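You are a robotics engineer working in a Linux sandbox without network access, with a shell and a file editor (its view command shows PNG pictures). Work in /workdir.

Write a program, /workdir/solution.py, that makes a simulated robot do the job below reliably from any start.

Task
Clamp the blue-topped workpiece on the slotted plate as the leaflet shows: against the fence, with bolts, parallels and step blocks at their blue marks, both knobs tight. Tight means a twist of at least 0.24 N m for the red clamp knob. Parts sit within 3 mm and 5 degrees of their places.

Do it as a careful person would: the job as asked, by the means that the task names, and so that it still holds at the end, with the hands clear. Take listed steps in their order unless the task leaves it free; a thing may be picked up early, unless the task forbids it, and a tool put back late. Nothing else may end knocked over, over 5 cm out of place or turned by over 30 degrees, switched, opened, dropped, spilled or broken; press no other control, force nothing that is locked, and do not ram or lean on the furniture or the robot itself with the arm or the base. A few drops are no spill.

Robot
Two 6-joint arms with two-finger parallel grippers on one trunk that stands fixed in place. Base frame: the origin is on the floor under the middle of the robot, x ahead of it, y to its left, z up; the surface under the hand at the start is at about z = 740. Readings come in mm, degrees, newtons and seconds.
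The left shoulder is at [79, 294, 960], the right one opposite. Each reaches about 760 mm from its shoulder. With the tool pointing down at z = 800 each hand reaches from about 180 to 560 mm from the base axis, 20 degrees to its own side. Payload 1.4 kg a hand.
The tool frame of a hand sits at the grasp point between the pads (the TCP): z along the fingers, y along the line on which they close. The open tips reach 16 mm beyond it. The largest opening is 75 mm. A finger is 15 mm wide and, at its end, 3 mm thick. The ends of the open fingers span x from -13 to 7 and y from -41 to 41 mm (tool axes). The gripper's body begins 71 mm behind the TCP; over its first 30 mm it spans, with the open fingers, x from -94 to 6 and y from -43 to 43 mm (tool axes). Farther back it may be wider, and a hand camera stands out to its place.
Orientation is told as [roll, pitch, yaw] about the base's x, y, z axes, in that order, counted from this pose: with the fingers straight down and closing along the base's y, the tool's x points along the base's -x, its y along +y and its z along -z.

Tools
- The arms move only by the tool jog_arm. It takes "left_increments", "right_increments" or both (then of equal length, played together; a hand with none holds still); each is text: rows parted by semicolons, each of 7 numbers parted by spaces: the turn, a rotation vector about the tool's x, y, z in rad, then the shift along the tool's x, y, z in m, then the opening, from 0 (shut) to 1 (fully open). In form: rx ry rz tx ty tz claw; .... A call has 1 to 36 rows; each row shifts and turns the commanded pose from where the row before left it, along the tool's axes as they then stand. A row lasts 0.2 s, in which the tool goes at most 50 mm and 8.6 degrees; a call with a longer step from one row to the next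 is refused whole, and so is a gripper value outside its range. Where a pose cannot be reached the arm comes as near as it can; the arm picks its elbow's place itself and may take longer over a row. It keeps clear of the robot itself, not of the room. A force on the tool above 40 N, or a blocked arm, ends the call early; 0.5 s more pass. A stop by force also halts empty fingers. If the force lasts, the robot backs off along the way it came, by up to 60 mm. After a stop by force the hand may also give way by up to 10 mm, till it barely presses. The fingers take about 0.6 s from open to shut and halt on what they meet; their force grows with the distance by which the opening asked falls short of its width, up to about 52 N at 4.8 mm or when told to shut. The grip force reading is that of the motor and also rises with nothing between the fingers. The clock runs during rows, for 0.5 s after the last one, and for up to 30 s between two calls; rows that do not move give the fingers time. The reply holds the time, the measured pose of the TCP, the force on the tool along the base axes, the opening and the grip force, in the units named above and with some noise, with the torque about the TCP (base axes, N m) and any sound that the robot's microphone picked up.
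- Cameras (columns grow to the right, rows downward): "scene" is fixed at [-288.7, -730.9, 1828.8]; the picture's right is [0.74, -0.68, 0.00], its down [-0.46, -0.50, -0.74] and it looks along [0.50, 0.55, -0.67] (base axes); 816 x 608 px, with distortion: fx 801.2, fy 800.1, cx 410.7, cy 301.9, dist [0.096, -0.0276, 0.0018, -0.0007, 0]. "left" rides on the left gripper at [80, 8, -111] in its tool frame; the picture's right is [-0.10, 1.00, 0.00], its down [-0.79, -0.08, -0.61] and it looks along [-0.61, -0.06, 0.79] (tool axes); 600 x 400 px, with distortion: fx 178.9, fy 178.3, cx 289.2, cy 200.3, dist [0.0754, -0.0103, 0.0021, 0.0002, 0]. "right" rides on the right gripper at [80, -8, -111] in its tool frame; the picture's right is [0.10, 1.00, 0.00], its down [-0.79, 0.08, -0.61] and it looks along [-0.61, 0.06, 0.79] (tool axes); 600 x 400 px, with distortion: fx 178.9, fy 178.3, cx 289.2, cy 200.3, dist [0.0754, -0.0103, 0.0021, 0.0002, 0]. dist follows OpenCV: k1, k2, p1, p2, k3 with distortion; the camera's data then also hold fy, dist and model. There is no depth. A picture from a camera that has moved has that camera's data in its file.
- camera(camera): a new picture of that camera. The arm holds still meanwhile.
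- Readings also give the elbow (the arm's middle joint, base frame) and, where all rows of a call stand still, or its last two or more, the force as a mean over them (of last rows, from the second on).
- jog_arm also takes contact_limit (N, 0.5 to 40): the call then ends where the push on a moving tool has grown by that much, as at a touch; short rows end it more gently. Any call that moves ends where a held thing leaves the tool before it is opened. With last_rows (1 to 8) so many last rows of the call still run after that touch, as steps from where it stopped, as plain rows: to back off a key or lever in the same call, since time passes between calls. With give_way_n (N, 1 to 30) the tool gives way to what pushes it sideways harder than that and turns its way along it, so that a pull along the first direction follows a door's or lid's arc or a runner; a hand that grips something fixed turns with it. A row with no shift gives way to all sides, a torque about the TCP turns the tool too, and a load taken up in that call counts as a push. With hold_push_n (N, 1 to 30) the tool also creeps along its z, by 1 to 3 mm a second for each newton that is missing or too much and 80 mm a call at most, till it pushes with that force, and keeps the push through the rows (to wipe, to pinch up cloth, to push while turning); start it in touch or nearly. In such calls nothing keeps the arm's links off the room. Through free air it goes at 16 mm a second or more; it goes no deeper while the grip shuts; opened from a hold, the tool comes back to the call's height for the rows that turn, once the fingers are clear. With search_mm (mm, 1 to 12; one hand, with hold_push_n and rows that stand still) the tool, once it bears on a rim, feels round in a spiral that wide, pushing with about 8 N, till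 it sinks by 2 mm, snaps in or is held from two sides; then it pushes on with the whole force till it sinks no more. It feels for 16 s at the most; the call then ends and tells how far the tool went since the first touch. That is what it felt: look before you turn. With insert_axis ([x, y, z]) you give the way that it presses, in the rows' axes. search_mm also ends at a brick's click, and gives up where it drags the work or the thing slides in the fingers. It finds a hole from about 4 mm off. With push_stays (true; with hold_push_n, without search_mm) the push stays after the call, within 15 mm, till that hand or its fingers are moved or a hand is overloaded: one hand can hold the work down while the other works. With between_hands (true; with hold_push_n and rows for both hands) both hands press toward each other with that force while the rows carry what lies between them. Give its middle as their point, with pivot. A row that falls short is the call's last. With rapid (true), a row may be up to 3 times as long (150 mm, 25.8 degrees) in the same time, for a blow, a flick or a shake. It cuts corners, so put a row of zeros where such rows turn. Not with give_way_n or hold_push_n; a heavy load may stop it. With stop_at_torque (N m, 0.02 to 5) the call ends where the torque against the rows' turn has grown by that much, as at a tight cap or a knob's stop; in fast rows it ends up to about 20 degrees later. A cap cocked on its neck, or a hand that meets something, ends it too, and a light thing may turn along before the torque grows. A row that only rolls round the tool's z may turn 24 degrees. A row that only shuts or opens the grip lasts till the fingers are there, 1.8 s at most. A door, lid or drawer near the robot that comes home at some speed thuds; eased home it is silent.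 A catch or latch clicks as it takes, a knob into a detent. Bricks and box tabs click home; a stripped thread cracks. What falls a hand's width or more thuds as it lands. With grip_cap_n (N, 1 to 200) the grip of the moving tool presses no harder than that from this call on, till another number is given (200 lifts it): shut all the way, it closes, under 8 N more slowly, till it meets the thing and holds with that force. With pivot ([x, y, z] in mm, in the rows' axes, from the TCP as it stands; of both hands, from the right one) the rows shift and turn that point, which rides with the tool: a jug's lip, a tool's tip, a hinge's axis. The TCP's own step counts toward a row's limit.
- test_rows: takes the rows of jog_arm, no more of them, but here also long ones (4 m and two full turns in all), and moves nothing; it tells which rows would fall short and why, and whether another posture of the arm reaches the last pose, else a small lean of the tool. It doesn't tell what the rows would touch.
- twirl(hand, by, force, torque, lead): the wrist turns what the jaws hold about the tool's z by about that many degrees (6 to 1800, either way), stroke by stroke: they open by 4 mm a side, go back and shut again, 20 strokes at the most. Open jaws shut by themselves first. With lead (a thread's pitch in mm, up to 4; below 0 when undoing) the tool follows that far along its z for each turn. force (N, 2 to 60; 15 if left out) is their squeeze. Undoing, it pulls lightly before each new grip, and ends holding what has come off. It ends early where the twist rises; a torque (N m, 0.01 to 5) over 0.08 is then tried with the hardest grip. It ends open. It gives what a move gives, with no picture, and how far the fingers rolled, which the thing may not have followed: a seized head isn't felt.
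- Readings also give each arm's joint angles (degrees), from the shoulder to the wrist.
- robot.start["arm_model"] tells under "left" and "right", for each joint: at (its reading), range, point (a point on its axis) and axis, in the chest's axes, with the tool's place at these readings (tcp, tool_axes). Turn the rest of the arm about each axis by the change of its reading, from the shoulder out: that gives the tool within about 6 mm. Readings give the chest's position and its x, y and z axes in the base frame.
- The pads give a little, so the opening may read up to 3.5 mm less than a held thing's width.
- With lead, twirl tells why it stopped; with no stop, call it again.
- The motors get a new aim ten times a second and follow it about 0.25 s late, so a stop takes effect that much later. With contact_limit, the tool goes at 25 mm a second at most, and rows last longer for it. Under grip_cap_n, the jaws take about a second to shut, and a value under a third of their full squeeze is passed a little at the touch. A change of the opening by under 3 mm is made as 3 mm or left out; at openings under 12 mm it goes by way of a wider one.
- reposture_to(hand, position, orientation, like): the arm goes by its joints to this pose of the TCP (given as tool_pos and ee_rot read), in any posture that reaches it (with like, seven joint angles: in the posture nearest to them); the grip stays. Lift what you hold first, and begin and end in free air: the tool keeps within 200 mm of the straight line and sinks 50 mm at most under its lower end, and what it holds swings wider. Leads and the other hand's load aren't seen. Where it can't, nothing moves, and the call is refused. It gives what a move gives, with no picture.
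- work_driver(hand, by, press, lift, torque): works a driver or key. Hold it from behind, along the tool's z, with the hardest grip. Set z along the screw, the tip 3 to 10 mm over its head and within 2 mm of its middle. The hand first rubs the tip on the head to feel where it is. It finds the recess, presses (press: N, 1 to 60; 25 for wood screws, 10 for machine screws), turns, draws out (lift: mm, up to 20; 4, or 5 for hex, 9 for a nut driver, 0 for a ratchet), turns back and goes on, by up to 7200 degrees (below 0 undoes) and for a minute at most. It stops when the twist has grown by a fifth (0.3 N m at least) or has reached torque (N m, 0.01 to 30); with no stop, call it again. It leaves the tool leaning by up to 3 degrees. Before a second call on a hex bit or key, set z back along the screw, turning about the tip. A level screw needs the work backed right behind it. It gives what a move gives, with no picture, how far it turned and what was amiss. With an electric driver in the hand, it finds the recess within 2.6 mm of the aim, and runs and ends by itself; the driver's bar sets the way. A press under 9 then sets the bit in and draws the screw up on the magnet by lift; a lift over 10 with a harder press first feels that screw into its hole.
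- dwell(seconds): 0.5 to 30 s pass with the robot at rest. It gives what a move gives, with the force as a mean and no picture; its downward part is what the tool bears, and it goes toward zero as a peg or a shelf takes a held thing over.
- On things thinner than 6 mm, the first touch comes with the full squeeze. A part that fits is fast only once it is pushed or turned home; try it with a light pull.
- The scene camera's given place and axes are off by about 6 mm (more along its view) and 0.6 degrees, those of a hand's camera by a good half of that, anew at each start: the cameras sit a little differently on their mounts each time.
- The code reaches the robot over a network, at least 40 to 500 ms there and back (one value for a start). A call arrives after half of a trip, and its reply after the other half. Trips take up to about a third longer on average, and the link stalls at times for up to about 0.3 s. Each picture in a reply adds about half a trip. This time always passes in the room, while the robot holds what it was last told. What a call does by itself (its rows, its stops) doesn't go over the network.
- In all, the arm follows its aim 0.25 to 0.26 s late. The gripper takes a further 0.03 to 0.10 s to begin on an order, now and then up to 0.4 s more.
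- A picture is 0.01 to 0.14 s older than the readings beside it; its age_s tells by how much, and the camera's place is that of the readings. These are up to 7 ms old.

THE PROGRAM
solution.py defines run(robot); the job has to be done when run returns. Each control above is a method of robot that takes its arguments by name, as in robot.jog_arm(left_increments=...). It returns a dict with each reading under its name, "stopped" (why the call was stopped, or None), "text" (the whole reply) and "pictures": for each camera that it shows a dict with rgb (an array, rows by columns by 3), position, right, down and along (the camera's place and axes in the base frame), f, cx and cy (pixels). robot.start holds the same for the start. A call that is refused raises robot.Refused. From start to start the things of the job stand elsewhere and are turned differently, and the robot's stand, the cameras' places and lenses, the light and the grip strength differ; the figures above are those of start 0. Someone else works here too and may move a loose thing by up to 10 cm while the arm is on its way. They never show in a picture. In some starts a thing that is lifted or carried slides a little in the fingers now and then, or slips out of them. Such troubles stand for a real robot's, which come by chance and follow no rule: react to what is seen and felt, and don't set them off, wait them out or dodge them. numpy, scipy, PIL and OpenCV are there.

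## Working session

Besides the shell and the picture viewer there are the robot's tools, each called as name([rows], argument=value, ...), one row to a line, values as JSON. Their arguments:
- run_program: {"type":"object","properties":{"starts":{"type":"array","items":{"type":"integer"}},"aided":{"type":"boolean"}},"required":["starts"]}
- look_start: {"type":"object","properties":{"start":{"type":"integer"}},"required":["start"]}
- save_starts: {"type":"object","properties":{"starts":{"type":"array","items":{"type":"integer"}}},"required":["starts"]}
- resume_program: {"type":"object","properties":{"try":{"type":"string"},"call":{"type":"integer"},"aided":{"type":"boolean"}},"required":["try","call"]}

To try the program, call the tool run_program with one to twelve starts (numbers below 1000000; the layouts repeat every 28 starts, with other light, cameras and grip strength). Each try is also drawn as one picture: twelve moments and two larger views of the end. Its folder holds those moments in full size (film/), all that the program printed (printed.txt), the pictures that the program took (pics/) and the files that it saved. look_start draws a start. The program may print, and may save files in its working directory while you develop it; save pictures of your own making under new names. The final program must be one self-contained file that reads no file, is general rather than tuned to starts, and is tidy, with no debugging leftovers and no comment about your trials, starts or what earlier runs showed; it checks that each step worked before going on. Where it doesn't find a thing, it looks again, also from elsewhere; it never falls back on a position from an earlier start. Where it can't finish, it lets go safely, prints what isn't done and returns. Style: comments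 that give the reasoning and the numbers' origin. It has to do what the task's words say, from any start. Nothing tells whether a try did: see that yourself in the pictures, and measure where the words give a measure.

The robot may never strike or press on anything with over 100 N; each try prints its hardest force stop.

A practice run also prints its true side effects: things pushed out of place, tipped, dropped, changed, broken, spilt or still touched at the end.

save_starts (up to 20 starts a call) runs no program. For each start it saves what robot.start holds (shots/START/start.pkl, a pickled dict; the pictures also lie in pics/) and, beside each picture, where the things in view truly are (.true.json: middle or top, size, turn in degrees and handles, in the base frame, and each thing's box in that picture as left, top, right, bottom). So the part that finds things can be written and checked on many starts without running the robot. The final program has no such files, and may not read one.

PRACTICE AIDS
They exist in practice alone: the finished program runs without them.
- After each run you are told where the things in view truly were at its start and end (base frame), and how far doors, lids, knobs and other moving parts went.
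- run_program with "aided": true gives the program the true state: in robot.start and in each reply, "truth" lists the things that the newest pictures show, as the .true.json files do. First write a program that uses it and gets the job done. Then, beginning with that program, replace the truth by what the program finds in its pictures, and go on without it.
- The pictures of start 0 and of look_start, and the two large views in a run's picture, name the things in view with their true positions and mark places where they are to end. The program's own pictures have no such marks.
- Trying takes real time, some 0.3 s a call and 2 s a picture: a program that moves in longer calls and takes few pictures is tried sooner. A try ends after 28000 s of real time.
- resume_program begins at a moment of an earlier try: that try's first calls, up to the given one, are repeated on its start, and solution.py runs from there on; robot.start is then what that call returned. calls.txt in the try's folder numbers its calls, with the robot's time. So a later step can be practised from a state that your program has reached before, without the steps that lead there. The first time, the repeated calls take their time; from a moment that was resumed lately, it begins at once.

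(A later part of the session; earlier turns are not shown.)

View /workdir/tmp/m.png

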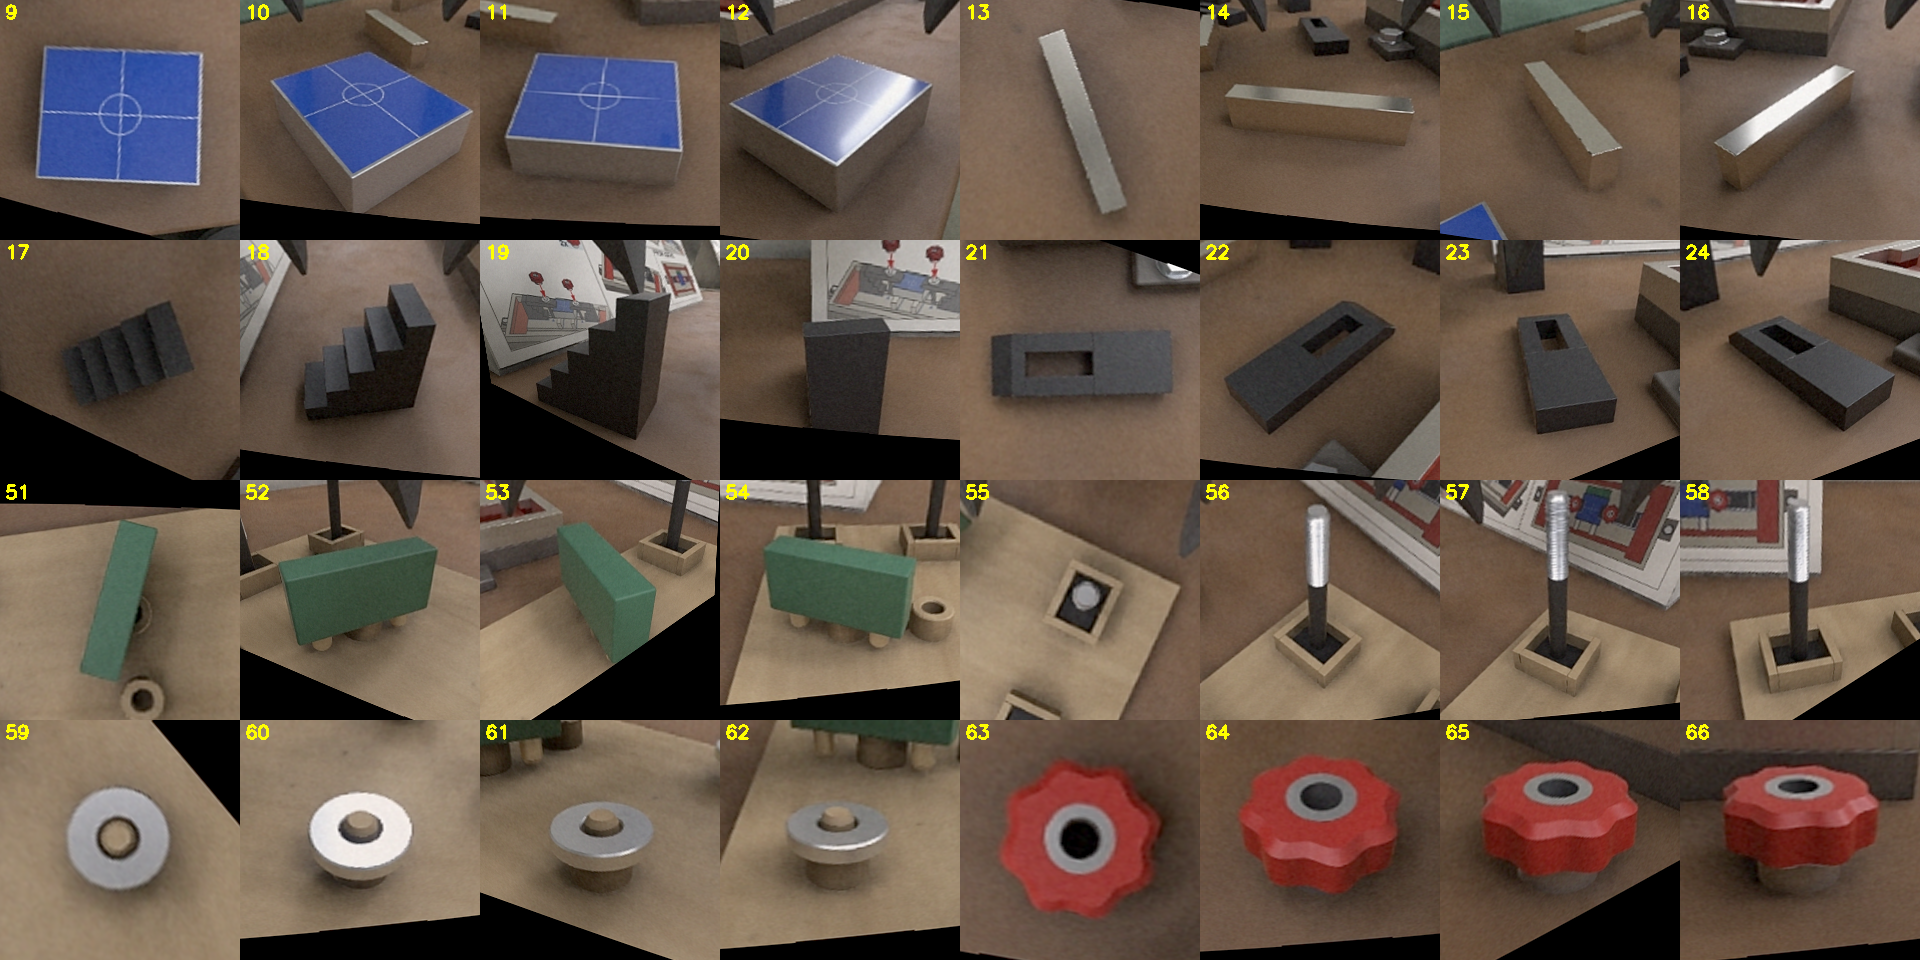

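```bash
cd /workdir && ls && wc -l src/* exp/* && cat src/10_geometry.py src/20_solids.py
```

```text
build.py
cal1.py
cal2.py
cal3.py
dev.py
exp
fing1.py
geo.py
kin.py
lib0.py
mont.py
pics
plot.py
rect.py
runs
shots
solution.py
src
start0
t_fing.py
t_fing2.py
tab.py
tmp
vis0.py
  107 src/10_geometry.py
  120 src/20_solids.py
   86 src/30_models.py
    2 src/35_parts.py
  159 src/40_vision.py
  260 src/50_arm.py
   59 src/60_bench.py
  184 src/70_eyes.py
   18 exp/e1.py
   13 exp/e2.py
   32 exp/e3.py
   23 exp/log.py
   34 exp/servo1.py
 1097 total
import cv2
import numpy as np
from scipy.spatial import ConvexHull
from scipy.spatial.transform import Rotation

# ---------------------------------------------------------------- rigid motions
# A pose is a 4 x 4 matrix; lengths are in mm and angles in degrees throughout.

X, Y, Z = 0, 1, 2


def shift(x=0.0, y=0.0, z=0.0):
    pose = np.eye(4)
    pose[:3, 3] = x, y, z
    return pose


def turn(axis, degrees):
    """Rotation about a coordinate axis; an array of angles gives an array of poses."""
    a = np.radians(degrees)
    pose = np.zeros(np.shape(a) + (4, 4)) + np.eye(4)
    i, j = (axis + 1) % 3, (axis + 2) % 3
    pose[..., i, i] = pose[..., j, j] = np.cos(a)
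    pose[..., j, i], pose[..., i, j] = np.sin(a), -np.sin(a)
    return pose


def twist(step):
    """The pose of a shift (first three numbers) and a rotation vector (last three)."""
    pose = shift(*step[:3])
    pose[:3, :3] = cv2.Rodrigues(np.radians(np.array(step[3:], float)))[0]
    return pose


def untwist(pose):
    angles = Rotation.from_matrix(pose[..., :3, :3]).as_rotvec(degrees=True)
    return np.concatenate([pose[..., :3, 3], angles], -1)


inv = np.linalg.inv
norm = np.linalg.norm


def apply(pose, points):
    return points @ np.swapaxes(pose[..., :3, :3], -1, -2) + pose[..., None, :3, 3]


def unit(vectors):
    return vectors / (norm(vectors, axis=-1, keepdims=True) + 1e-12)


def grid(*axes):
    """All combinations of the given values, one to a row."""
    return np.stack(np.meshgrid(*axes, indexing="ij"), -1).reshape(-1, len(axes)).astype(float)


# ---------------------------------------------------------------- arm kinematics
# Link lengths and joint ranges are those of robot.start["arm_model"]. `side` is +1 for the
# left arm and -1 for its mirror image, the right one. The third of the seven joints in the
# readings is a dummy and is left out.

SHOULDER = np.array([60.0, 300.0, 960.0])
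UPPER_ARM, FOREARM, ELBOW_OFFSET, SHOULDER_OFFSET = 264.0, 245.0, 60.0, 20.0
WRIST, HAND, TCP_OFFSET = 73.9, 166.4, 44.0
JOINT_MIN = np.array([-148.0, -88.0, 15.0, -88.0, 2.0, -118.0])
JOINT_MAX = np.array([173.0, 118.0, 175.0, 88.0, 178.0, 118.0])
FINGERS_DOWN = turn(Y, 180)


def forward(q, side):
    """The tool's pose in the base frame for the joint angles q[..., 6]."""
    return (shift(*SHOULDER * [1, side, 1]) @ turn(Z, -side * q[..., 0]) @ shift(SHOULDER_OFFSET)
            @ turn(Y, q[..., 1]) @ shift(z=UPPER_ARM)
            @ turn(Y, q[..., 2]) @ shift(-ELBOW_OFFSET, 0, FOREARM)
            @ turn(Y, q[..., 3]) @ shift(z=WRIST)
            @ turn(X, -side * (q[..., 4] - 90)) @ turn(Z, -side * q[..., 5])
            @ shift(TCP_OFFSET, 0, HAND))


def backward(pose, side):
    """Joint angles (elbow up) for tool poses; NaN where the arm is too short."""
    wrist = (pose @ [-TCP_OFFSET, 0, -HAND, 1])[..., :3] - SHOULDER * [1, side, 1]
    azimuth = np.degrees(np.arctan2(wrist[..., 1], wrist[..., 0]))
    m = turn(Z, -azimuth) @ pose
    pitch = np.arctan2(m[..., 0, 2], m[..., 2, 2]) % (2 * np.pi)
    out = np.hypot(wrist[..., 0], wrist[..., 1]) - SHOULDER_OFFSET - WRIST * np.sin(pitch)
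    up = wrist[..., 2] - WRIST * np.cos(pitch)
    lower = np.hypot(FOREARM, ELBOW_OFFSET)
    cos = (out ** 2 + up ** 2 - UPPER_ARM ** 2 - lower ** 2) / (2 * UPPER_ARM * lower)
    bend = np.arccos(np.where(abs(cos) <= 1, cos, np.nan))
    lift = np.arctan2(out, up) - np.arctan2(lower * np.sin(bend), UPPER_ARM + lower * cos)
    elbow = bend + np.arctan2(ELBOW_OFFSET, FOREARM)
    rest = np.degrees([lift, elbow, pitch - lift - elbow,
                       np.pi / 2 + side * np.arcsin(m[..., 1, 2].clip(-1, 1)),
                       -side * np.arctan2(m[..., 1, 0], m[..., 1, 1])])
    return np.stack([-side * azimuth, *rest], -1)


def joint_room(q):
    """Degrees to the nearest joint limit; negative where the pose is out of reach."""
    return np.nan_to_num(np.minimum(q - JOINT_MIN, JOINT_MAX - q).min(-1), nan=-99.0)


def jacobian(function, x, step=1e-3):
    """Derivative of a pose by the numbers x, as twists in the pose's own axes."""
    home = inv(function(x))
    return untwist(np.array([home @ function(x + e) for e in np.eye(len(x)) * step])).T / step


# ---------------------------------------------------------------- shapes

def box(x0, x1, y0, y1, z0, z1):
    return grid([x0, x1], [y0, y1], [z0, z1])


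def circle(radius, z, x=0.0, y=0.0, sides=20):
    """Corners of a level polygon, counter-clockwise."""
    a = np.arange(sides) * 2 * np.pi / sides
    return np.c_[x + radius * np.cos(a), y + radius * np.sin(a), np.full(sides, z)]


def rod(radius, z0, z1, x=0.0, y=0.0, sides=20):
    return np.vstack([circle(radius, z, x, y, sides) for z in (z0, z1)])


def along(a, b, spacing):
    """Evenly spread points between a and b, without the ends."""
    count = max(1, round(norm(b - a) / spacing))
    return a + (b - a) * (np.arange(count)[:, None] + 0.5) / count


class Marks:
    """Points along lines that show in a picture, with each line's direction.

    `tint` is the colour by which the left side of a line outshines its right side (zero: any
    difference will do); where `stroke` is set, it is that of a drawn line over its ground.
    """

    def __init__(self, spacing=3.0):
        self.spacing = spacing
        self.rows = np.zeros((0, 10))

    def add(self, corners, tint=(0, 0, 0), stroke=False, closed=False):
        corners = np.array(corners, float)
        corners = np.pad(corners, ((0, 0), (0, 3 - corners.shape[1])))
        ends = np.roll(corners, -1, 0) if closed else corners[1:]
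        for a, b in zip(corners, ends):
            rows = [[*point, *unit(b - a), *tint, stroke] for point in along(a, b, self.spacing)]
            self.rows = np.vstack([self.rows, rows])
        return self

    def edges(self, eye):
        return self.rows, np.ones(len(self.rows), bool)


class Solid:
    """A union of convex pieces, each given by its corners."""

    def __init__(self, *pieces, marks=None):
        self.pieces = pieces
        self.corners = np.vstack(pieces)
        self.middle = (self.corners.min(0) + self.corners.max(0)) / 2
        self.radius = norm(self.corners - self.middle, axis=1).max()
        self.marks = (marks or Marks()).rows
        hulls = [ConvexHull(piece) for piece in pieces]
        faces = [np.unique(hull.equations.round(5), axis=0) for hull in hulls]
        most = max(len(f) for f in faces)
        self.planes = np.array([np.resize(f, (most, 4)) for f in faces])
        self.creases = self.exposed_creases(hulls)

    def exposed_creases(self, hulls):
        """Rows of point, direction and both face normals, for creases on the union's outside."""
        rows = []
        for hull in hulls:
            for i, neighbours in enumerate(hull.neighbors):
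                for j in neighbours[neighbours > i]:
                    n1, n2 = hull.equations[[i, j], :3]
                    if n1 @ n2 < 0.999:
                        a, b = hull.points[np.intersect1d(*hull.simplices[[i, j]])]
                        rows += [[*p, *unit(b - a), *n1, *n2] for p in along(a, b, 2.0)]
        rows = np.array(rows)
        points, n1, n2 = rows[:, :3], rows[:, 6:9], rows[:, 9:]
        exposed = [self.distance(points + 0.3 * unit(a - b) + 0.1 * a) > 0.02
                   for a, b in ((n1, n2), (n2, n1))]
        return rows[exposed[0] & exposed[1]]

    def plane_distances(self, points):
        return np.tensordot(points, self.planes[..., :3], (-1, -1)) + self.planes[..., 3]

    def distance(self, points):
        """Roughly how far points lie outside (negative: inside)."""
        return self.plane_distances(points).max(-1).min(-1)

    def hides(self, points, eye):
        """Which points have this solid between themselves and the eye."""
        near, far = self.plane_distances(points), self.plane_distances(eye)
        with np.errstate(divide="ignore", invalid="ignore"):
            cross = near / (near - far)
        enter = np.where(near > 0, np.where(far < near, cross, 2), 0).max(-1)
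        leave = np.where((near <= 0) & (far > 0), cross, 1).min(-1)
        return (enter < leave).any(-1)

    def edges(self, eye):
        """The edge points that face the eye (rows as in Marks), and which lie on the outline."""
        points, n1, n2 = self.creases[:, :3], self.creases[:, 6:9], self.creases[:, 9:]
        front1, front2 = (((eye - points) * n).sum(1) > 0 for n in (n1, n2))
        outline = front1 != front2
        keep = outline | (front1 & ((n1 * n2).sum(1) < 0.75))
        rows = np.vstack([np.pad(self.creases[keep, :6], ((0, 0), (0, 4))), self.marks])
        outline = np.r_[outline[keep], np.zeros(len(self.marks), bool)]
        lifted = np.vstack([points[keep] + 0.15 * unit(n1 + n2)[keep],
                            self.marks[:, :3] + 0.3 * unit(eye - self.marks[:, :3])])
        seen = ~self.hides(lifted, eye)
        return rows[seen], outline[seen]

    def skin(self, spacing):
        """Points on all faces, about `spacing` apart."""
        points = []
        for piece in self.pieces:
            for a, b, c in piece[ConvexHull(piece).simplices]:
                count = int(max(norm(b - a), norm(c - a), norm(c - b)) / spacing) + 2
                w = grid(*[np.linspace(0, 1, count)] * 2)
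                w = w[w.sum(1) < 1.001]
                points.append(a + w @ [b - a, c - a])
        points = np.vstack(points)
        points = points[np.argsort(-norm(points - self.middle, axis=1))]
        return points[np.unique((points / spacing).round(), axis=0, return_index=True)[1]]
```

```bash
cd /workdir && cat src/30_models.py src/35_parts.py src/40_vision.py
```

```text
# ---------------------------------------------------------------- the hand
# Tool frame. The finger's outline was triangulated from the hand camera at several openings;
# the body's box is the one in the robot's description, with 4 mm to spare.

MAX_OPENING = 75.0
FINGER_FRONT, FINGER_TIP, FINGER_END = 6.4, 16.0, -7.0
CAMERA_MOUNT = {1: twist([80.3, 7.9, -110.85, -28.46, -31.33, 91.74]),
                -1: twist([80.3, -7.9, -110.85, -30.54, -27.70, 81.10])}


def finger_solid(margin):
    """The finger on the +y side, with its pad in the plane y = 0."""
    sections = [box(back - margin, FINGER_FRONT + margin, -margin, thickness + margin, z, z)
                for z, back, thickness in ((FINGER_TIP + margin, FINGER_END, 2.6), (8, -11, 3.9),
                                           (-12, -29.5, 7.5), (-72, -88, 32))]
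    return Solid(*[np.vstack(pair) for pair in zip(sections, sections[1:])])


def finger_marks(opening):
    """The fingers' outline as the hand's camera sees it."""
    front = FINGER_FRONT
    lines = ([(front, 3.13, 12), (front, 7.47, -12.2), (front, 16.64, -34), (front, 24.05, -52)],
             [(-10.9, 0, 8), (-17.1, 0, 1), (-34, 1.2, -17)],
             [(front, 0.2, 14.6), (front, 2.1, 14.6)])
    marks = Marks(1.2)
    for line in lines:
        for side in (1, -1):
            marks.add((np.array(line) + [0, opening / 2, 0]) * [1, side, 1])
    return marks


FINGER_SHADOW = finger_solid(1.2)
MIRROR = np.diag([1.0, -1, 1, 1])
BODY = Solid(box(-98, 10, -52, 52, -105, -58), rod(38, -250, -105, x=-TCP_OFFSET, sides=12))


# Points that stand for the hand in collision checks. The camera is a 26 mm cube on a stalk.
FINGER_SKIN = np.vstack([(skin := finger_solid(0).skin(2.5))[skin[:, 2] > -8],
                         (skin := finger_solid(0).skin(4.5))[skin[:, 2] <= -8]])
BODY_SKIN = np.vstack([
    Solid(box(-94, 8, -48, 48, -100, -60)).skin(14),
    Solid(box(66, 102, -18, 26, -134, -94)).skin(12),
    along(np.array([70, 4, -108]), np.array([-10, 0, -140]), 10),
    circle(75, -190, x=-TCP_OFFSET, sides=12)])


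def hand_blockers(tool, opening):
    return [(FINGER_SHADOW, tool @ shift(y=opening / 2)), (BODY, tool),
            (FINGER_SHADOW, tool @ MIRROR @ shift(y=opening / 2))]


# ---------------------------------------------------------------- the plate
# The plate's frame is the world frame: origin in the middle of its top, x away from the robot,
# y to the left along the slots. All sizes were measured in close pictures.

TABLE = -32.0
SLOT_HALF, SLOT_PITCH, LAND_END = 4.8, 48.0, 102.0
RIM_X, RIM_Y, RIM_WIDTH = 62.0, 134.0, 8.0
BOLT_Y, FENCE_X, PIN_Y, PARALLEL_Y = 43.0, 32.0, 18.0, 20.0


def plate_marks():
    metal, rim, blue_line, blue_fill = (0, 1, 0), (0, 0, 1), (-0.5, -0.5, 1), (-0.5, -0.5, 1)
    s, p, e, x, y, w = SLOT_HALF, SLOT_PITCH, LAND_END, RIM_X, RIM_Y, RIM_WIDTH
    marks = Marks()
    for near, far in ((s, p - s), (s - p, -s)):
        marks.add([(near, -e), (far, -e), (far, e), (near, e)], metal, closed=True)
    half = [(p + s, e), (p + s, -e), (x, -e), (x, -y), (-x, -y), (-x, -e)]
    marks.add(half + [(-a, -b) for a, b in half], metal, closed=True)
    marks.add(np.array([(-1, -1), (1, -1), (1, 1), (-1, 1)]) * (x + w, y + w), rim, closed=True)
    for end in (1, -1):
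        marks.add(circle(4.1, 0, FENCE_X, end * PIN_Y, 12)[::-1], metal, closed=True)
        marks.add([(-7.5, end * BOLT_Y), (-17, end * BOLT_Y + 4), (-17, end * BOLT_Y - 4)],
                  blue_fill, closed=True)
        a, b = end * (PARALLEL_Y - 6.5), end * (PARALLEL_Y + 6.5)
        strokes = [[(s + 1, a), (24, a), (24, b), (s + 1, b)]]
        strokes += [[(-s - 1, k), (s + 1 - p, k)] for k in (a, b)]
        strokes += [np.array([(s + 1, 53.6), (14, 53.6), (14, e - 2)]) * (k, end) for k in (1, -1)]
        for stroke in strokes:
            marks.add(stroke, blue_line, stroke=True)
    return marks


PLATE_MARKS = plate_marks()
LEAFLET_X, LEAFLET_Y = 190.0, (-185.0, 260.0)
PLATE = Solid(box(-70, 70, -142, 142, TABLE, 0))


# ---------------------------------------------------------------- pictures and edge fitting

class View:
    """A picture with its camera's pose and the solids (with poses) that may block its sight."""

    def __init__(self, picture, pose, blockers=()):
        self.rgb = picture["rgb"].astype(np.float32)
        self.focal = np.array([picture["f"], picture["fy"]])
        self.centre = np.array([picture["cx"], picture["cy"]])
        self.distortion = np.array(picture["dist"], float)
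        self.pose = pose
        self.blockers = list(blockers)

    @property
    def eye(self):
        return self.pose[:3, 3]

    def project(self, points):
        local = (points - self.eye) @ self.pose[:3, :3]
        x, y = np.moveaxis(local[..., :2] / np.maximum(local[..., 2:], 1e-3), -1, 0)
        k1, k2, p1, p2, _ = self.distortion
        # The lens polynomial folds back far outside the picture, so it is cut off there.
        r2 = np.minimum(x * x + y * y, 5)
        gain = 1 + k1 * r2 + k2 * r2 * r2
        bent = [x * gain + 2 * p1 * x * y + p2 * (r2 + 2 * x * x),
                y * gain + 2 * p2 * x * y + p1 * (r2 + 2 * y * y)]
        pixels = np.stack(bent, -1) * self.focal + self.centre
        return np.where((r2 < 5)[..., None], pixels, -999.0)

    def colours(self, pixels):
        """Colours at a two-dimensional array of pixel positions."""
        return cv2.remap(self.rgb, pixels.astype(np.float32), None, cv2.INTER_LINEAR,
                         borderMode=cv2.BORDER_REPLICATE)

    def frames(self, pixels):
        return ((pixels > 4) & (pixels < np.array(self.rgb.shape[1::-1]) - 5)).all(-1)

    def sees(self, points, others=()):
        """Which points lie inside the picture with nothing in front of them."""
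        seen = self.frames(self.project(points))
        for solid, pose in self.blockers + list(others):
            local, eye = apply(inv(pose), points), apply(inv(pose), self.eye[None])[0]
            miss = norm(np.cross(unit(local - eye), solid.middle - eye), axis=1)
            close = seen & (miss < solid.radius)
            seen[close] = ~solid.hides(local[close], eye)
        return seen


class Profiles:
    """Edge strength across each visible edge point of a shape, within `reach` pixels."""

    STEP = 0.5

    def __init__(self, views, shape, pose, reach, others):
        self.offsets = np.arange(-reach, reach + 0.01, self.STEP)
        parts = [self.sample(view, shape, pose, others) for view in views]
        self.strength, self.slope, self.outline = (np.concatenate(p) for p in zip(*parts))

    def sample(self, view, shape, pose, others):
        rows, outline = shape.edges(apply(inv(pose), view.eye[None])[0])
        points = apply(pose, rows[:, :3])
        seen = view.sees(points, others)
        rows, outline, points = rows[seen], outline[seen], points[seen]
        if not len(rows):
            return np.zeros((0, len(self.offsets))), np.zeros((0, 6)), outline
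        pixels = view.project(points)
        tangent = unit(view.project(points + 0.1 * rows[:, 3:6] @ pose[:3, :3].T) - pixels)
        normal = tangent[:, ::-1] * [-1, 1]
        moved = [view.project(apply(pose @ twist(e), rows[:, :3])) for e in np.eye(6) * 0.01]
        slope = ((np.array(moved) - pixels) * normal).sum(-1).T / 0.01
        wider = np.arange(-4, len(self.offsets) + 4) * self.STEP + self.offsets[0]
        line = pixels[:, None] + normal[:, None] * wider[:, None]
        c = sum(view.colours(line + aside * tangent[:, None]) for aside in (-0.9, 0, 0.9)) / 3
        step = (c[:, 2:-6] + c[:, 3:-5] - c[:, 5:-3] - c[:, 6:-2]) / 2
        ridge = 2 * c[:, 4:-4] - c[:, :-8] - c[:, 8:]
        tint, stroke = rows[:, None, 6:9], rows[:, 9, None, None] > 0
        tinted = (np.where(stroke, ridge, step) * tint).sum(-1)
        strength = np.where(tint.any(-1), tinted, norm(step, axis=-1) / 1.5)
        # Whatever a typical place along the profiles shows is grain, not edge.
        strength = np.maximum(strength - np.percentile(abs(strength), 40), 0)
        return strength, slope, outline

    def best_step(self, basis, mean, rng):
        """The step (in units of `basis`) that lays the most edge points on edges.

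        Random trials, drawn ever closer round the best ones, avoid the nearest wrong edge.
        """
        some = rng.permutation(len(self.slope))[:250]
        score = self.strength[some] / (self.strength[some] + 15)
        slope, spread = self.slope[some] @ basis / self.STEP, np.eye(basis.shape[1])
        centre, count = mean.copy(), len(self.offsets)
        for blur in (3.0, 2.0, 1.2, 0.7):
            soft = cv2.GaussianBlur(score, (0, 1), blur)
            trials = centre + rng.standard_normal((1200, len(mean))) @ spread
            trials[0] = 0
            at = (trials @ slope.T + count / 2).astype(int).clip(0, count - 1)
            value = soft[np.arange(len(some)), at].mean(1) - 0.003 * ((trials - mean) ** 2).sum(1)
            elite = trials[np.argsort(-value)[:25]]
            centre = elite[:8].mean(0)
            spread = np.linalg.cholesky(np.cov(elite.T) + 1e-6 * np.eye(len(mean))).T
        return centre

    def peaks(self):
        """For each point the offset of the best edge near it, and a weight from 0 to 1."""
        s = self.strength
        crest = (s[:, 1:-1] >= s[:, :-2]) & (s[:, 1:-1] > s[:, 2:])
        merit = crest * np.sqrt(s[:, 1:-1]) * np.exp(-0.25 * self.offsets[1:-1] ** 2)
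        best, rows = merit.argmax(1) + 1, np.arange(len(s))
        before, top, after = (s[rows, best + k] for k in (-1, 0, 1))
        within = 0.5 * (before - after) / np.minimum(before - 2 * top + after, -1e-3)
        weight = crest[rows, best - 1] * ((top - 3) / 15).clip(0, 1)
        return self.offsets[best] + self.STEP * within.clip(-1, 1), weight


class Fit:
    """The pose at which a shape's edges lie on those of the pictures.

    The columns of `basis` are the one-sigma twists by which the guess may be off. `support` is
    the share of the outline that found an edge, `count` the number of outline points in sight
    and `information` the inverse covariance of the result.
    """

    EDGE_NOISE = 0.8  # px; far above the scatter of a point, as neighbours err together

    def __init__(self, views, shape, guess, basis, others=()):
        self.pose, self.support, self.count = guess, 0.0, 0
        self.information = np.zeros((6, 6))
        step = np.zeros(basis.shape[1])
        rng = np.random.default_rng(0)
        found = Profiles(views, shape, guess, 2, others)
        if len(found.slope) < 8:
            return
        reach = np.percentile(norm(found.slope @ basis, axis=1), 80)
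        while reach > 1.0:
            found = Profiles(views, shape, self.pose, min(round(2.5 * reach) + 2, 40), others)
            if len(found.slope) < 8:
                return
            share = reach / np.percentile(norm(found.slope @ basis, axis=1), 80)
            step += share * found.best_step(basis * share, np.zeros(len(step)), rng)
            self.pose, reach = guess @ twist(basis @ step), reach / 3
        for _ in range(3):
            found = Profiles(views, shape, self.pose, 3, others)
            if len(found.slope) < 8:
                return
            offset, weight = found.peaks()
            slope, change = found.slope @ basis, np.zeros(len(step))
            for scale in (1.5, 1.0, 0.6, 0.5):
                trust = weight / (1 + ((offset - slope @ change) / scale) ** 2) ** 2
                weighted = slope.T * trust / self.EDGE_NOISE ** 2
                change = np.linalg.solve(weighted @ slope + np.eye(len(step)),
                                         weighted @ offset - step)
            step += change
            self.pose = guess @ twist(basis @ step)
        hit = np.sqrt(weight) * np.exp(-((offset - slope @ change) / 0.8) ** 2)
        self.count = int(found.outline.sum())
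        self.support = hit[found.outline].sum() / max(self.count, 8)
        self.information = (found.slope.T * trust) @ found.slope / self.EDGE_NOISE ** 2
```

```bash
cd /workdir && cat src/50_arm.py src/60_bench.py
```

```text
# ---------------------------------------------------------------- where a hand truly is

def gravity_load(q):
    """Rough torques (N m) that the arm's weight puts on shoulder, elbow and wrist."""
    upper, lower, hand = np.moveaxis(np.radians(np.cumsum(q[..., 1:4], -1)), -1, 0)
    wrist = 1.8 * np.sin(hand)
    elbow = wrist + 5.4 * np.sin(lower - 0.24)
    return np.stack([elbow + 9.3 * np.sin(upper), elbow, wrist], -1)


class Calibration:
    """Kalman filter for the difference between an arm's readings and its true pose.

    Every picture that shows the plate or the fingers refines it. What the model leaves
    unexplained goes into a local term, which fades as the joints move on.
    """

    BASE, OFFSET, CAMERA = slice(0, 6), slice(6, 12), slice(12, 18)
    SAG, LASH, LOCAL = slice(18, 21), slice(21, 27), slice(27, 33)
    LOCAL_SPREAD = np.array([0.07, 0.07, 0.07, 0.12, 0.12, 0.12])
    FLOOR = np.diag([0.1, 0.1, 0.1, 0.03, 0.03, 0.03]) ** 2  # no picture is trusted beyond this
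    ROUGH_PLATE = shift(430, 0, 740 - TABLE)

    def __init__(self, side):
        self.side = side
        self.state = np.zeros(33)
        self.state[self.SAG] = 0.05, 0.02, 0.25
        self.state[self.LASH] = -0.12, 0, 0, 0, -0.05, 0
        self.covariance = np.diag(np.r_[
            200, 200, 10, 0.3, 0.3, 3,
            0.3, 1.5, 1.5, 3, 3, 3,
            2, 2, 4.5, 0.3, 0.3, 0.3,
            0.03, 0.05, 0.15,
            0.08, 0.02, 0.02, 0.03, 0.05, 0.05,
            self.LOCAL_SPREAD] ** 2)

    def base(self, state=None):
        return twist((self.state if state is None else state)[self.BASE]) @ inv(self.ROUGH_PLATE)

    def mount(self, state=None):
        state = self.state if state is None else state
        return CAMERA_MOUNT[self.side] @ twist(state[self.CAMERA])

    def error(self, q, play, state):
        sag = np.zeros(np.shape(q))
        sag[..., 1:4] = state[self.SAG] * gravity_load(q)
        return state[self.OFFSET] + state[self.LOCAL] + state[self.LASH] * play + sag

    def tool(self, q, play=0, state=None):
        state = self.state if state is None else state
        return self.base(state) @ forward(q + self.error(q, play, state), self.side)

    def joints(self, tool, play=0):
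        """The readings at which the tool truly is at the given pose or poses."""
        true = backward(inv(self.base()) @ tool, self.side)
        return true - self.error(true - self.error(true, play, self.state), play, self.state)

    def fade(self, travel):
        keep = np.ones(len(self.state))
        keep[self.LOCAL] = np.exp(-travel / 80)
        self.state *= keep
        self.covariance *= np.outer(keep, keep)
        fresh = (1 - keep[self.LOCAL] ** 2) * self.LOCAL_SPREAD ** 2
        self.covariance[self.LOCAL, self.LOCAL] += np.diag(fresh)

    def doubt(self, predict):
        """One-sigma twists of a predicted pose, as the columns of a matrix."""
        slope = jacobian(predict, self.state)
        return np.linalg.cholesky(slope @ self.covariance @ slope.T + self.FLOOR)

    def absorb(self, predict, pose, information):
        """Take in a measured pose; `predict` gives that pose for any state."""
        noise = inv(information + 1e-4 * np.eye(6)) + self.FLOOR
        state = self.state
        for _ in range(3):
            slope = jacobian(predict, state)
            gain = self.covariance @ slope.T @ inv(slope @ self.covariance @ slope.T + noise)
            miss = untwist(inv(predict(state)) @ pose) + slope @ (state - self.state)
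            state = self.state + gain @ miss
        self.state = state
        self.covariance = self.covariance - gain @ slope @ self.covariance
        self.covariance = (self.covariance + self.covariance.T) / 2


# ---------------------------------------------------------------- driving an arm

class Arm:
    """Drives one arm in joint space, making up for the friction in its joints.

    A joint stays put until its command leads by about FRICTION, and then moves in jerks of a
    few tenths of a degree. So moves add that lead, and `settle` trims what is left.
    """

    FRICTION = np.array([0.27, 0.76, 0.45, 0.45, 0.38, 0.37])
    JERK = 0.1
    # The elbow is no use for trimming: near full reach it turns far for little effect.
    SUBSETS = grid([0, 1], [0, 1], [0], [0, 1], [0, 1], [0, 1])[1:].astype(bool)

    def __init__(self, robot, name):
        self.robot, self.name = robot, name
        self.side = 1 if name == "left" else -1
        self.model = Calibration(self.side)
        self.q, self.play = None, np.zeros(6)
        self.read(robot.start)
        self.command = self.q.copy()
        self.lead = np.zeros(6)  # from -1 to 1: which way each joint's friction is taken up
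        self.bias = np.zeros(6)  # what the command needs besides, mostly for weight
        self.claw = min(self.opening / MAX_OPENING, 1.0)
        self.load, self.hold = None, None  # the thing in the fingers and its pose there

    def read(self, reply):
        self.reply = reply
        self.opening = reply[self.name + "_grip_width"]
        # The joint angles are rounded to 0.1 degrees; the tool's pose tells them more finely.
        q = np.delete(reply[self.name + "_joint angles"], 2)
        pose = shift(*reply[self.name + "_tool_pos"])
        pose[:3, :3] = Rotation.from_euler("xyz", reply[self.name + "_ee_rot"], True).as_matrix()
        self.note(self.refine(q, pose @ FINGERS_DOWN, 30))

    def refine(self, q, pose, stiffness):
        weight = np.array([10, 10, 10, 18, 18, 18])
        slope = jacobian(lambda x: forward(x, self.side), q) * weight[:, None]
        miss = untwist(inv(forward(q, self.side)) @ pose) * weight
        return q + np.linalg.solve(slope.T @ slope + stiffness ** 2 * np.eye(6), slope.T @ miss)

    def note(self, q):
        if self.q is not None:
            self.model.fade(abs(q - self.q).sum())
            self.play = (self.play + (q - self.q) / 0.15).clip(-1, 1)
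        self.q = q

    @property
    def tool(self):
        return self.model.tool(self.q, self.play)

    def joints(self, tool):
        return self.model.joints(tool, self.play)

    def steps(self, path):
        poses = forward(np.array(path), self.side)
        return untwist(inv(poses[:-1]) @ poses[1:])

    def send(self, commands, **limits):
        """Play rows of joint commands; False if the robot cut them short."""
        path = [self.command]
        for command, step in zip(commands, self.steps([self.command, *commands])):
            # A row may go 50 mm and 8.6 degrees.
            parts = int(max(norm(step[:3]) / 46, norm(step[3:]) / 8)) + 1
            path += list(np.linspace(path[-1], command, parts + 1)[1:])
        for first in range(1, len(path), 36):
            chunk = path[first:first + 36]
            steps = self.steps([self.command, *chunk])
            rows = [[*np.radians(step[3:]), *step[:3] / 1000, self.claw] for step in steps]
            text = "; ".join(" ".join(f"{number:.8f}" for number in row) for row in rows)
            self.read(self.robot.jog_arm(**{self.name + "_increments": text}, **limits))
            self.command = np.array(chunk[-1])
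            if self.reply["stopped"]:
                self.command, self.lead = self.q.copy(), np.zeros(6)
                return False
        return True

    def synchronise(self):
        """Make the robot's commanded pose a known one again; the hand must be in free air."""
        pose = forward(self.q, self.side)
        angles = Rotation.from_matrix((pose @ FINGERS_DOWN)[:3, :3]).as_euler("xyz", True)
        self.command, self.lead = self.q.copy(), np.zeros(6)
        self.read(self.robot.reposture_to(hand=self.name, position=pose[:3, 3].tolist(),
                                          orientation=angles.tolist()))

    def rows(self, waypoints, step):
        """Joint commands through the waypoints, at most `step` mm or step / 5 degrees a row."""
        path = [self.q]
        for goal in waypoints:
            start = path[-1]
            moves = self.steps(np.linspace(start, goal, 9))
            size = max(norm(moves[:, :3], axis=1).max(), 5 * norm(moves[:, 3:], axis=1).max())
            path += list(np.linspace(start, goal, int(8 * size / step) + 2)[1:])
        commands = []
        for before, after in zip(path, path[1:]):
            self.lead = (self.lead + (after - before) / 0.15).clip(-1, 1)
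            commands.append(after + self.bias + self.lead * self.FRICTION)
        return commands

    def follow(self, waypoints, step=30, free=True, **limits):
        """Go through joint waypoints. Moves in free air also teach the bias."""
        commands = self.rows(waypoints, step)
        done = self.send(commands + commands[-1:], **limits)
        if done and free:
            miss = waypoints[-1] - self.q
            if abs(miss).max() > 4:
                # The robot has cut a row short to keep clear of itself.
                self.synchronise()
                return False
            self.bias += 0.7 * miss
        return done

    def line(self, goal, step=12, **options):
        """Go straight to a tool pose."""
        start = self.tool
        move = untwist(inv(start) @ goal)
        shares = np.linspace(0, 1, int(norm(move * [1, 1, 1, 3, 3, 3]) / 12) + 2)[1:]
        path = self.joints(np.array([start @ twist(move * share) for share in shares]))
        path = path[joint_room(path) > 0]
        return len(path) == len(shares) and self.follow(path, step, **options)

    def miss(self, goal, point):
        """Shift of a point of the tool, and turn, that would bring the tool to `goal`."""
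        now = self.tool
        turned = untwist(goal @ inv(now))[3:]
        return np.r_[apply(goal, point[None])[0] - apply(now, point[None])[0], turned]

    def settle(self, goal, slack, point=np.zeros(3), tries=6, free=True):
        """Trim the joints until a point of the tool is within `slack` (a twist) of the goal.

        Each joint that is moved adds a jerk's worth of scatter, so the fewest and gentlest
        joints that can take up the error are used.
        """
        for _ in range(tries):
            miss = self.miss(goal, point) / slack
            if abs(miss).max() < 1:
                return True
            axes = np.kron(np.eye(2), self.tool[:3, :3])
            slope = axes @ jacobian(lambda q: self.model.tool(q, self.play) @ shift(*point), self.q)
            slope /= np.array(slack)[:, None]
            options = []
            for used in self.SUBSETS:
                change = np.zeros(6)
                few = slope[:, used]
                change[used] = np.linalg.solve(few.T @ few + np.eye(used.sum()), few.T @ miss)
                scatter = (few ** 2).sum() * self.JERK ** 2
                options.append((((miss - slope @ change) ** 2).sum() + scatter, change))
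            change = min(options, key=lambda option: option[0])[1].clip(-2, 2)
            lead = np.where(change == 0, self.lead, np.sign(change))
            # Coming from rest, a joint needs less lead than after a long move.
            aim = self.command + 0.85 * change + 0.6 * (lead - self.lead) * self.FRICTION
            self.lead = lead
            if not self.send([aim, aim]):
                return False
            if free:
                self.bias += 0.3 * (aim - self.q - lead * self.FRICTION - self.bias)
        return abs(self.miss(goal, point) / slack).max() < 1

    def grip(self, opening, **limits):
        """Set the fingers' opening and give them time to get there."""
        self.claw = float(np.clip(opening / MAX_OPENING, 0, 1))
        return self.send([self.command] * 2, **limits)

    def picture(self):
        picture = self.robot.camera(camera=self.name)["pictures"][self.name]
        self.note(self.refine(self.q, camera_pose(picture) @ inv(CAMERA_MOUNT[self.side]), 2))
        return picture


def camera_pose(picture):
    pose = shift(*picture["position"])
    axes = np.c_[picture["right"], picture["down"], picture["along"]]
    pose[:3, :3] = Rotation.from_matrix(axes).as_matrix()
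    return pose


# ---------------------------------------------------------------- room for the hand

class Relief:
    """Height map of the bench in 1 mm cells, to tell how much room a hand has.

    A hand that is above the map can also be lifted straight out.
    """

    CORNER, SIZE = np.array([-450, -600]), (850, 1250)
    MARGINS = np.array([0, 1, 2, 3, 5, 8, 12, 20])

    def __init__(self, base, things):
        x, y = np.indices(self.SIZE) + self.CORNER[:, None, None]
        height = np.full(self.SIZE, TABLE, np.float32)
        # The leaflet leans back by 30 degrees behind the plate.
        behind = (y > LEAFLET_Y[0]) & (y < LEAFLET_Y[1])
        height = np.where(behind, np.maximum(height, TABLE + (x - LEAFLET_X) * 1.73), height)
        # The beam that carries the arms: x < 150, |y| < 410, z < 900 in the base frame.
        origin = base[:3, 3]
        height[(x < origin[0] + 150) & (abs(y - origin[1]) < 410)] = origin[2] + 900
        height = height.astype(np.float32)
        for solid, pose in things:
            self.stamp(height, solid, pose)
        discs = [cv2.getStructuringElement(cv2.MORPH_ELLIPSE, (2 * m + 1,) * 2) if m < 6
                 else np.ones((int(1.7 * m) | 1,) * 2, np.uint8) for m in self.MARGINS]
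        self.maps = np.stack([cv2.dilate(height, disc) for disc in discs], -1)

    def stamp(self, height, solid, pose):
        for piece, planes in zip(solid.pieces, solid.planes):
            corners = apply(pose, piece)[:, :2] - self.CORNER
            low = np.floor(corners.min(0)).astype(int).clip(0, self.SIZE)
            high = np.ceil(corners.max(0) + 1).astype(int).clip(0, self.SIZE)
            cells = grid(np.arange(low[0], high[0]), np.arange(low[1], high[1]))
            planes = planes @ inv(pose)
            level = (cells + self.CORNER) @ planes[:, :2].T + planes[:, 3]
            rise = np.where(abs(planes[:, 2]) < 1e-4, 1e-4, planes[:, 2])
            top = np.where(rise > 0, -level / rise, 1e6).min(1)
            bottom = np.where(rise < 0, -level / rise, -1e6).max(1)
            i, j = cells[top > bottom].astype(int).T
            height[i, j] = np.maximum(height[i, j], top[top > bottom])

    def room(self, points, headroom):
        """Sideways room (mm) of each set of points; -1 if one lacks `headroom` below it."""
        cells = np.rint(points[..., :2] - self.CORNER).astype(int).clip(0, np.subtract(self.SIZE, 1))
        above = points[..., 2:] > self.maps[cells[..., 0], cells[..., 1]] + headroom
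        return np.r_[-1, self.MARGINS][above.all(-2).sum(-1)]

    def hand_room(self, tools, opening, headroom=1.0):
        """Sideways room of the whole hand at each pose. The body is modelled more coarsely
        than the fingers, so it is given 6 mm more all round."""
        finger = FINGER_SKIN + [0, opening / 2, 0]
        fingers = np.vstack([finger, finger * [1, -1, 1]])
        room = self.room(apply(tools, BODY_SKIN), headroom + 6)
        room = np.where(room == self.MARGINS[-1], room, room - 6)
        open_ = room >= 0
        room[open_] = np.minimum(room[open_], self.room(apply(tools[open_], fingers), headroom))
        return room
```

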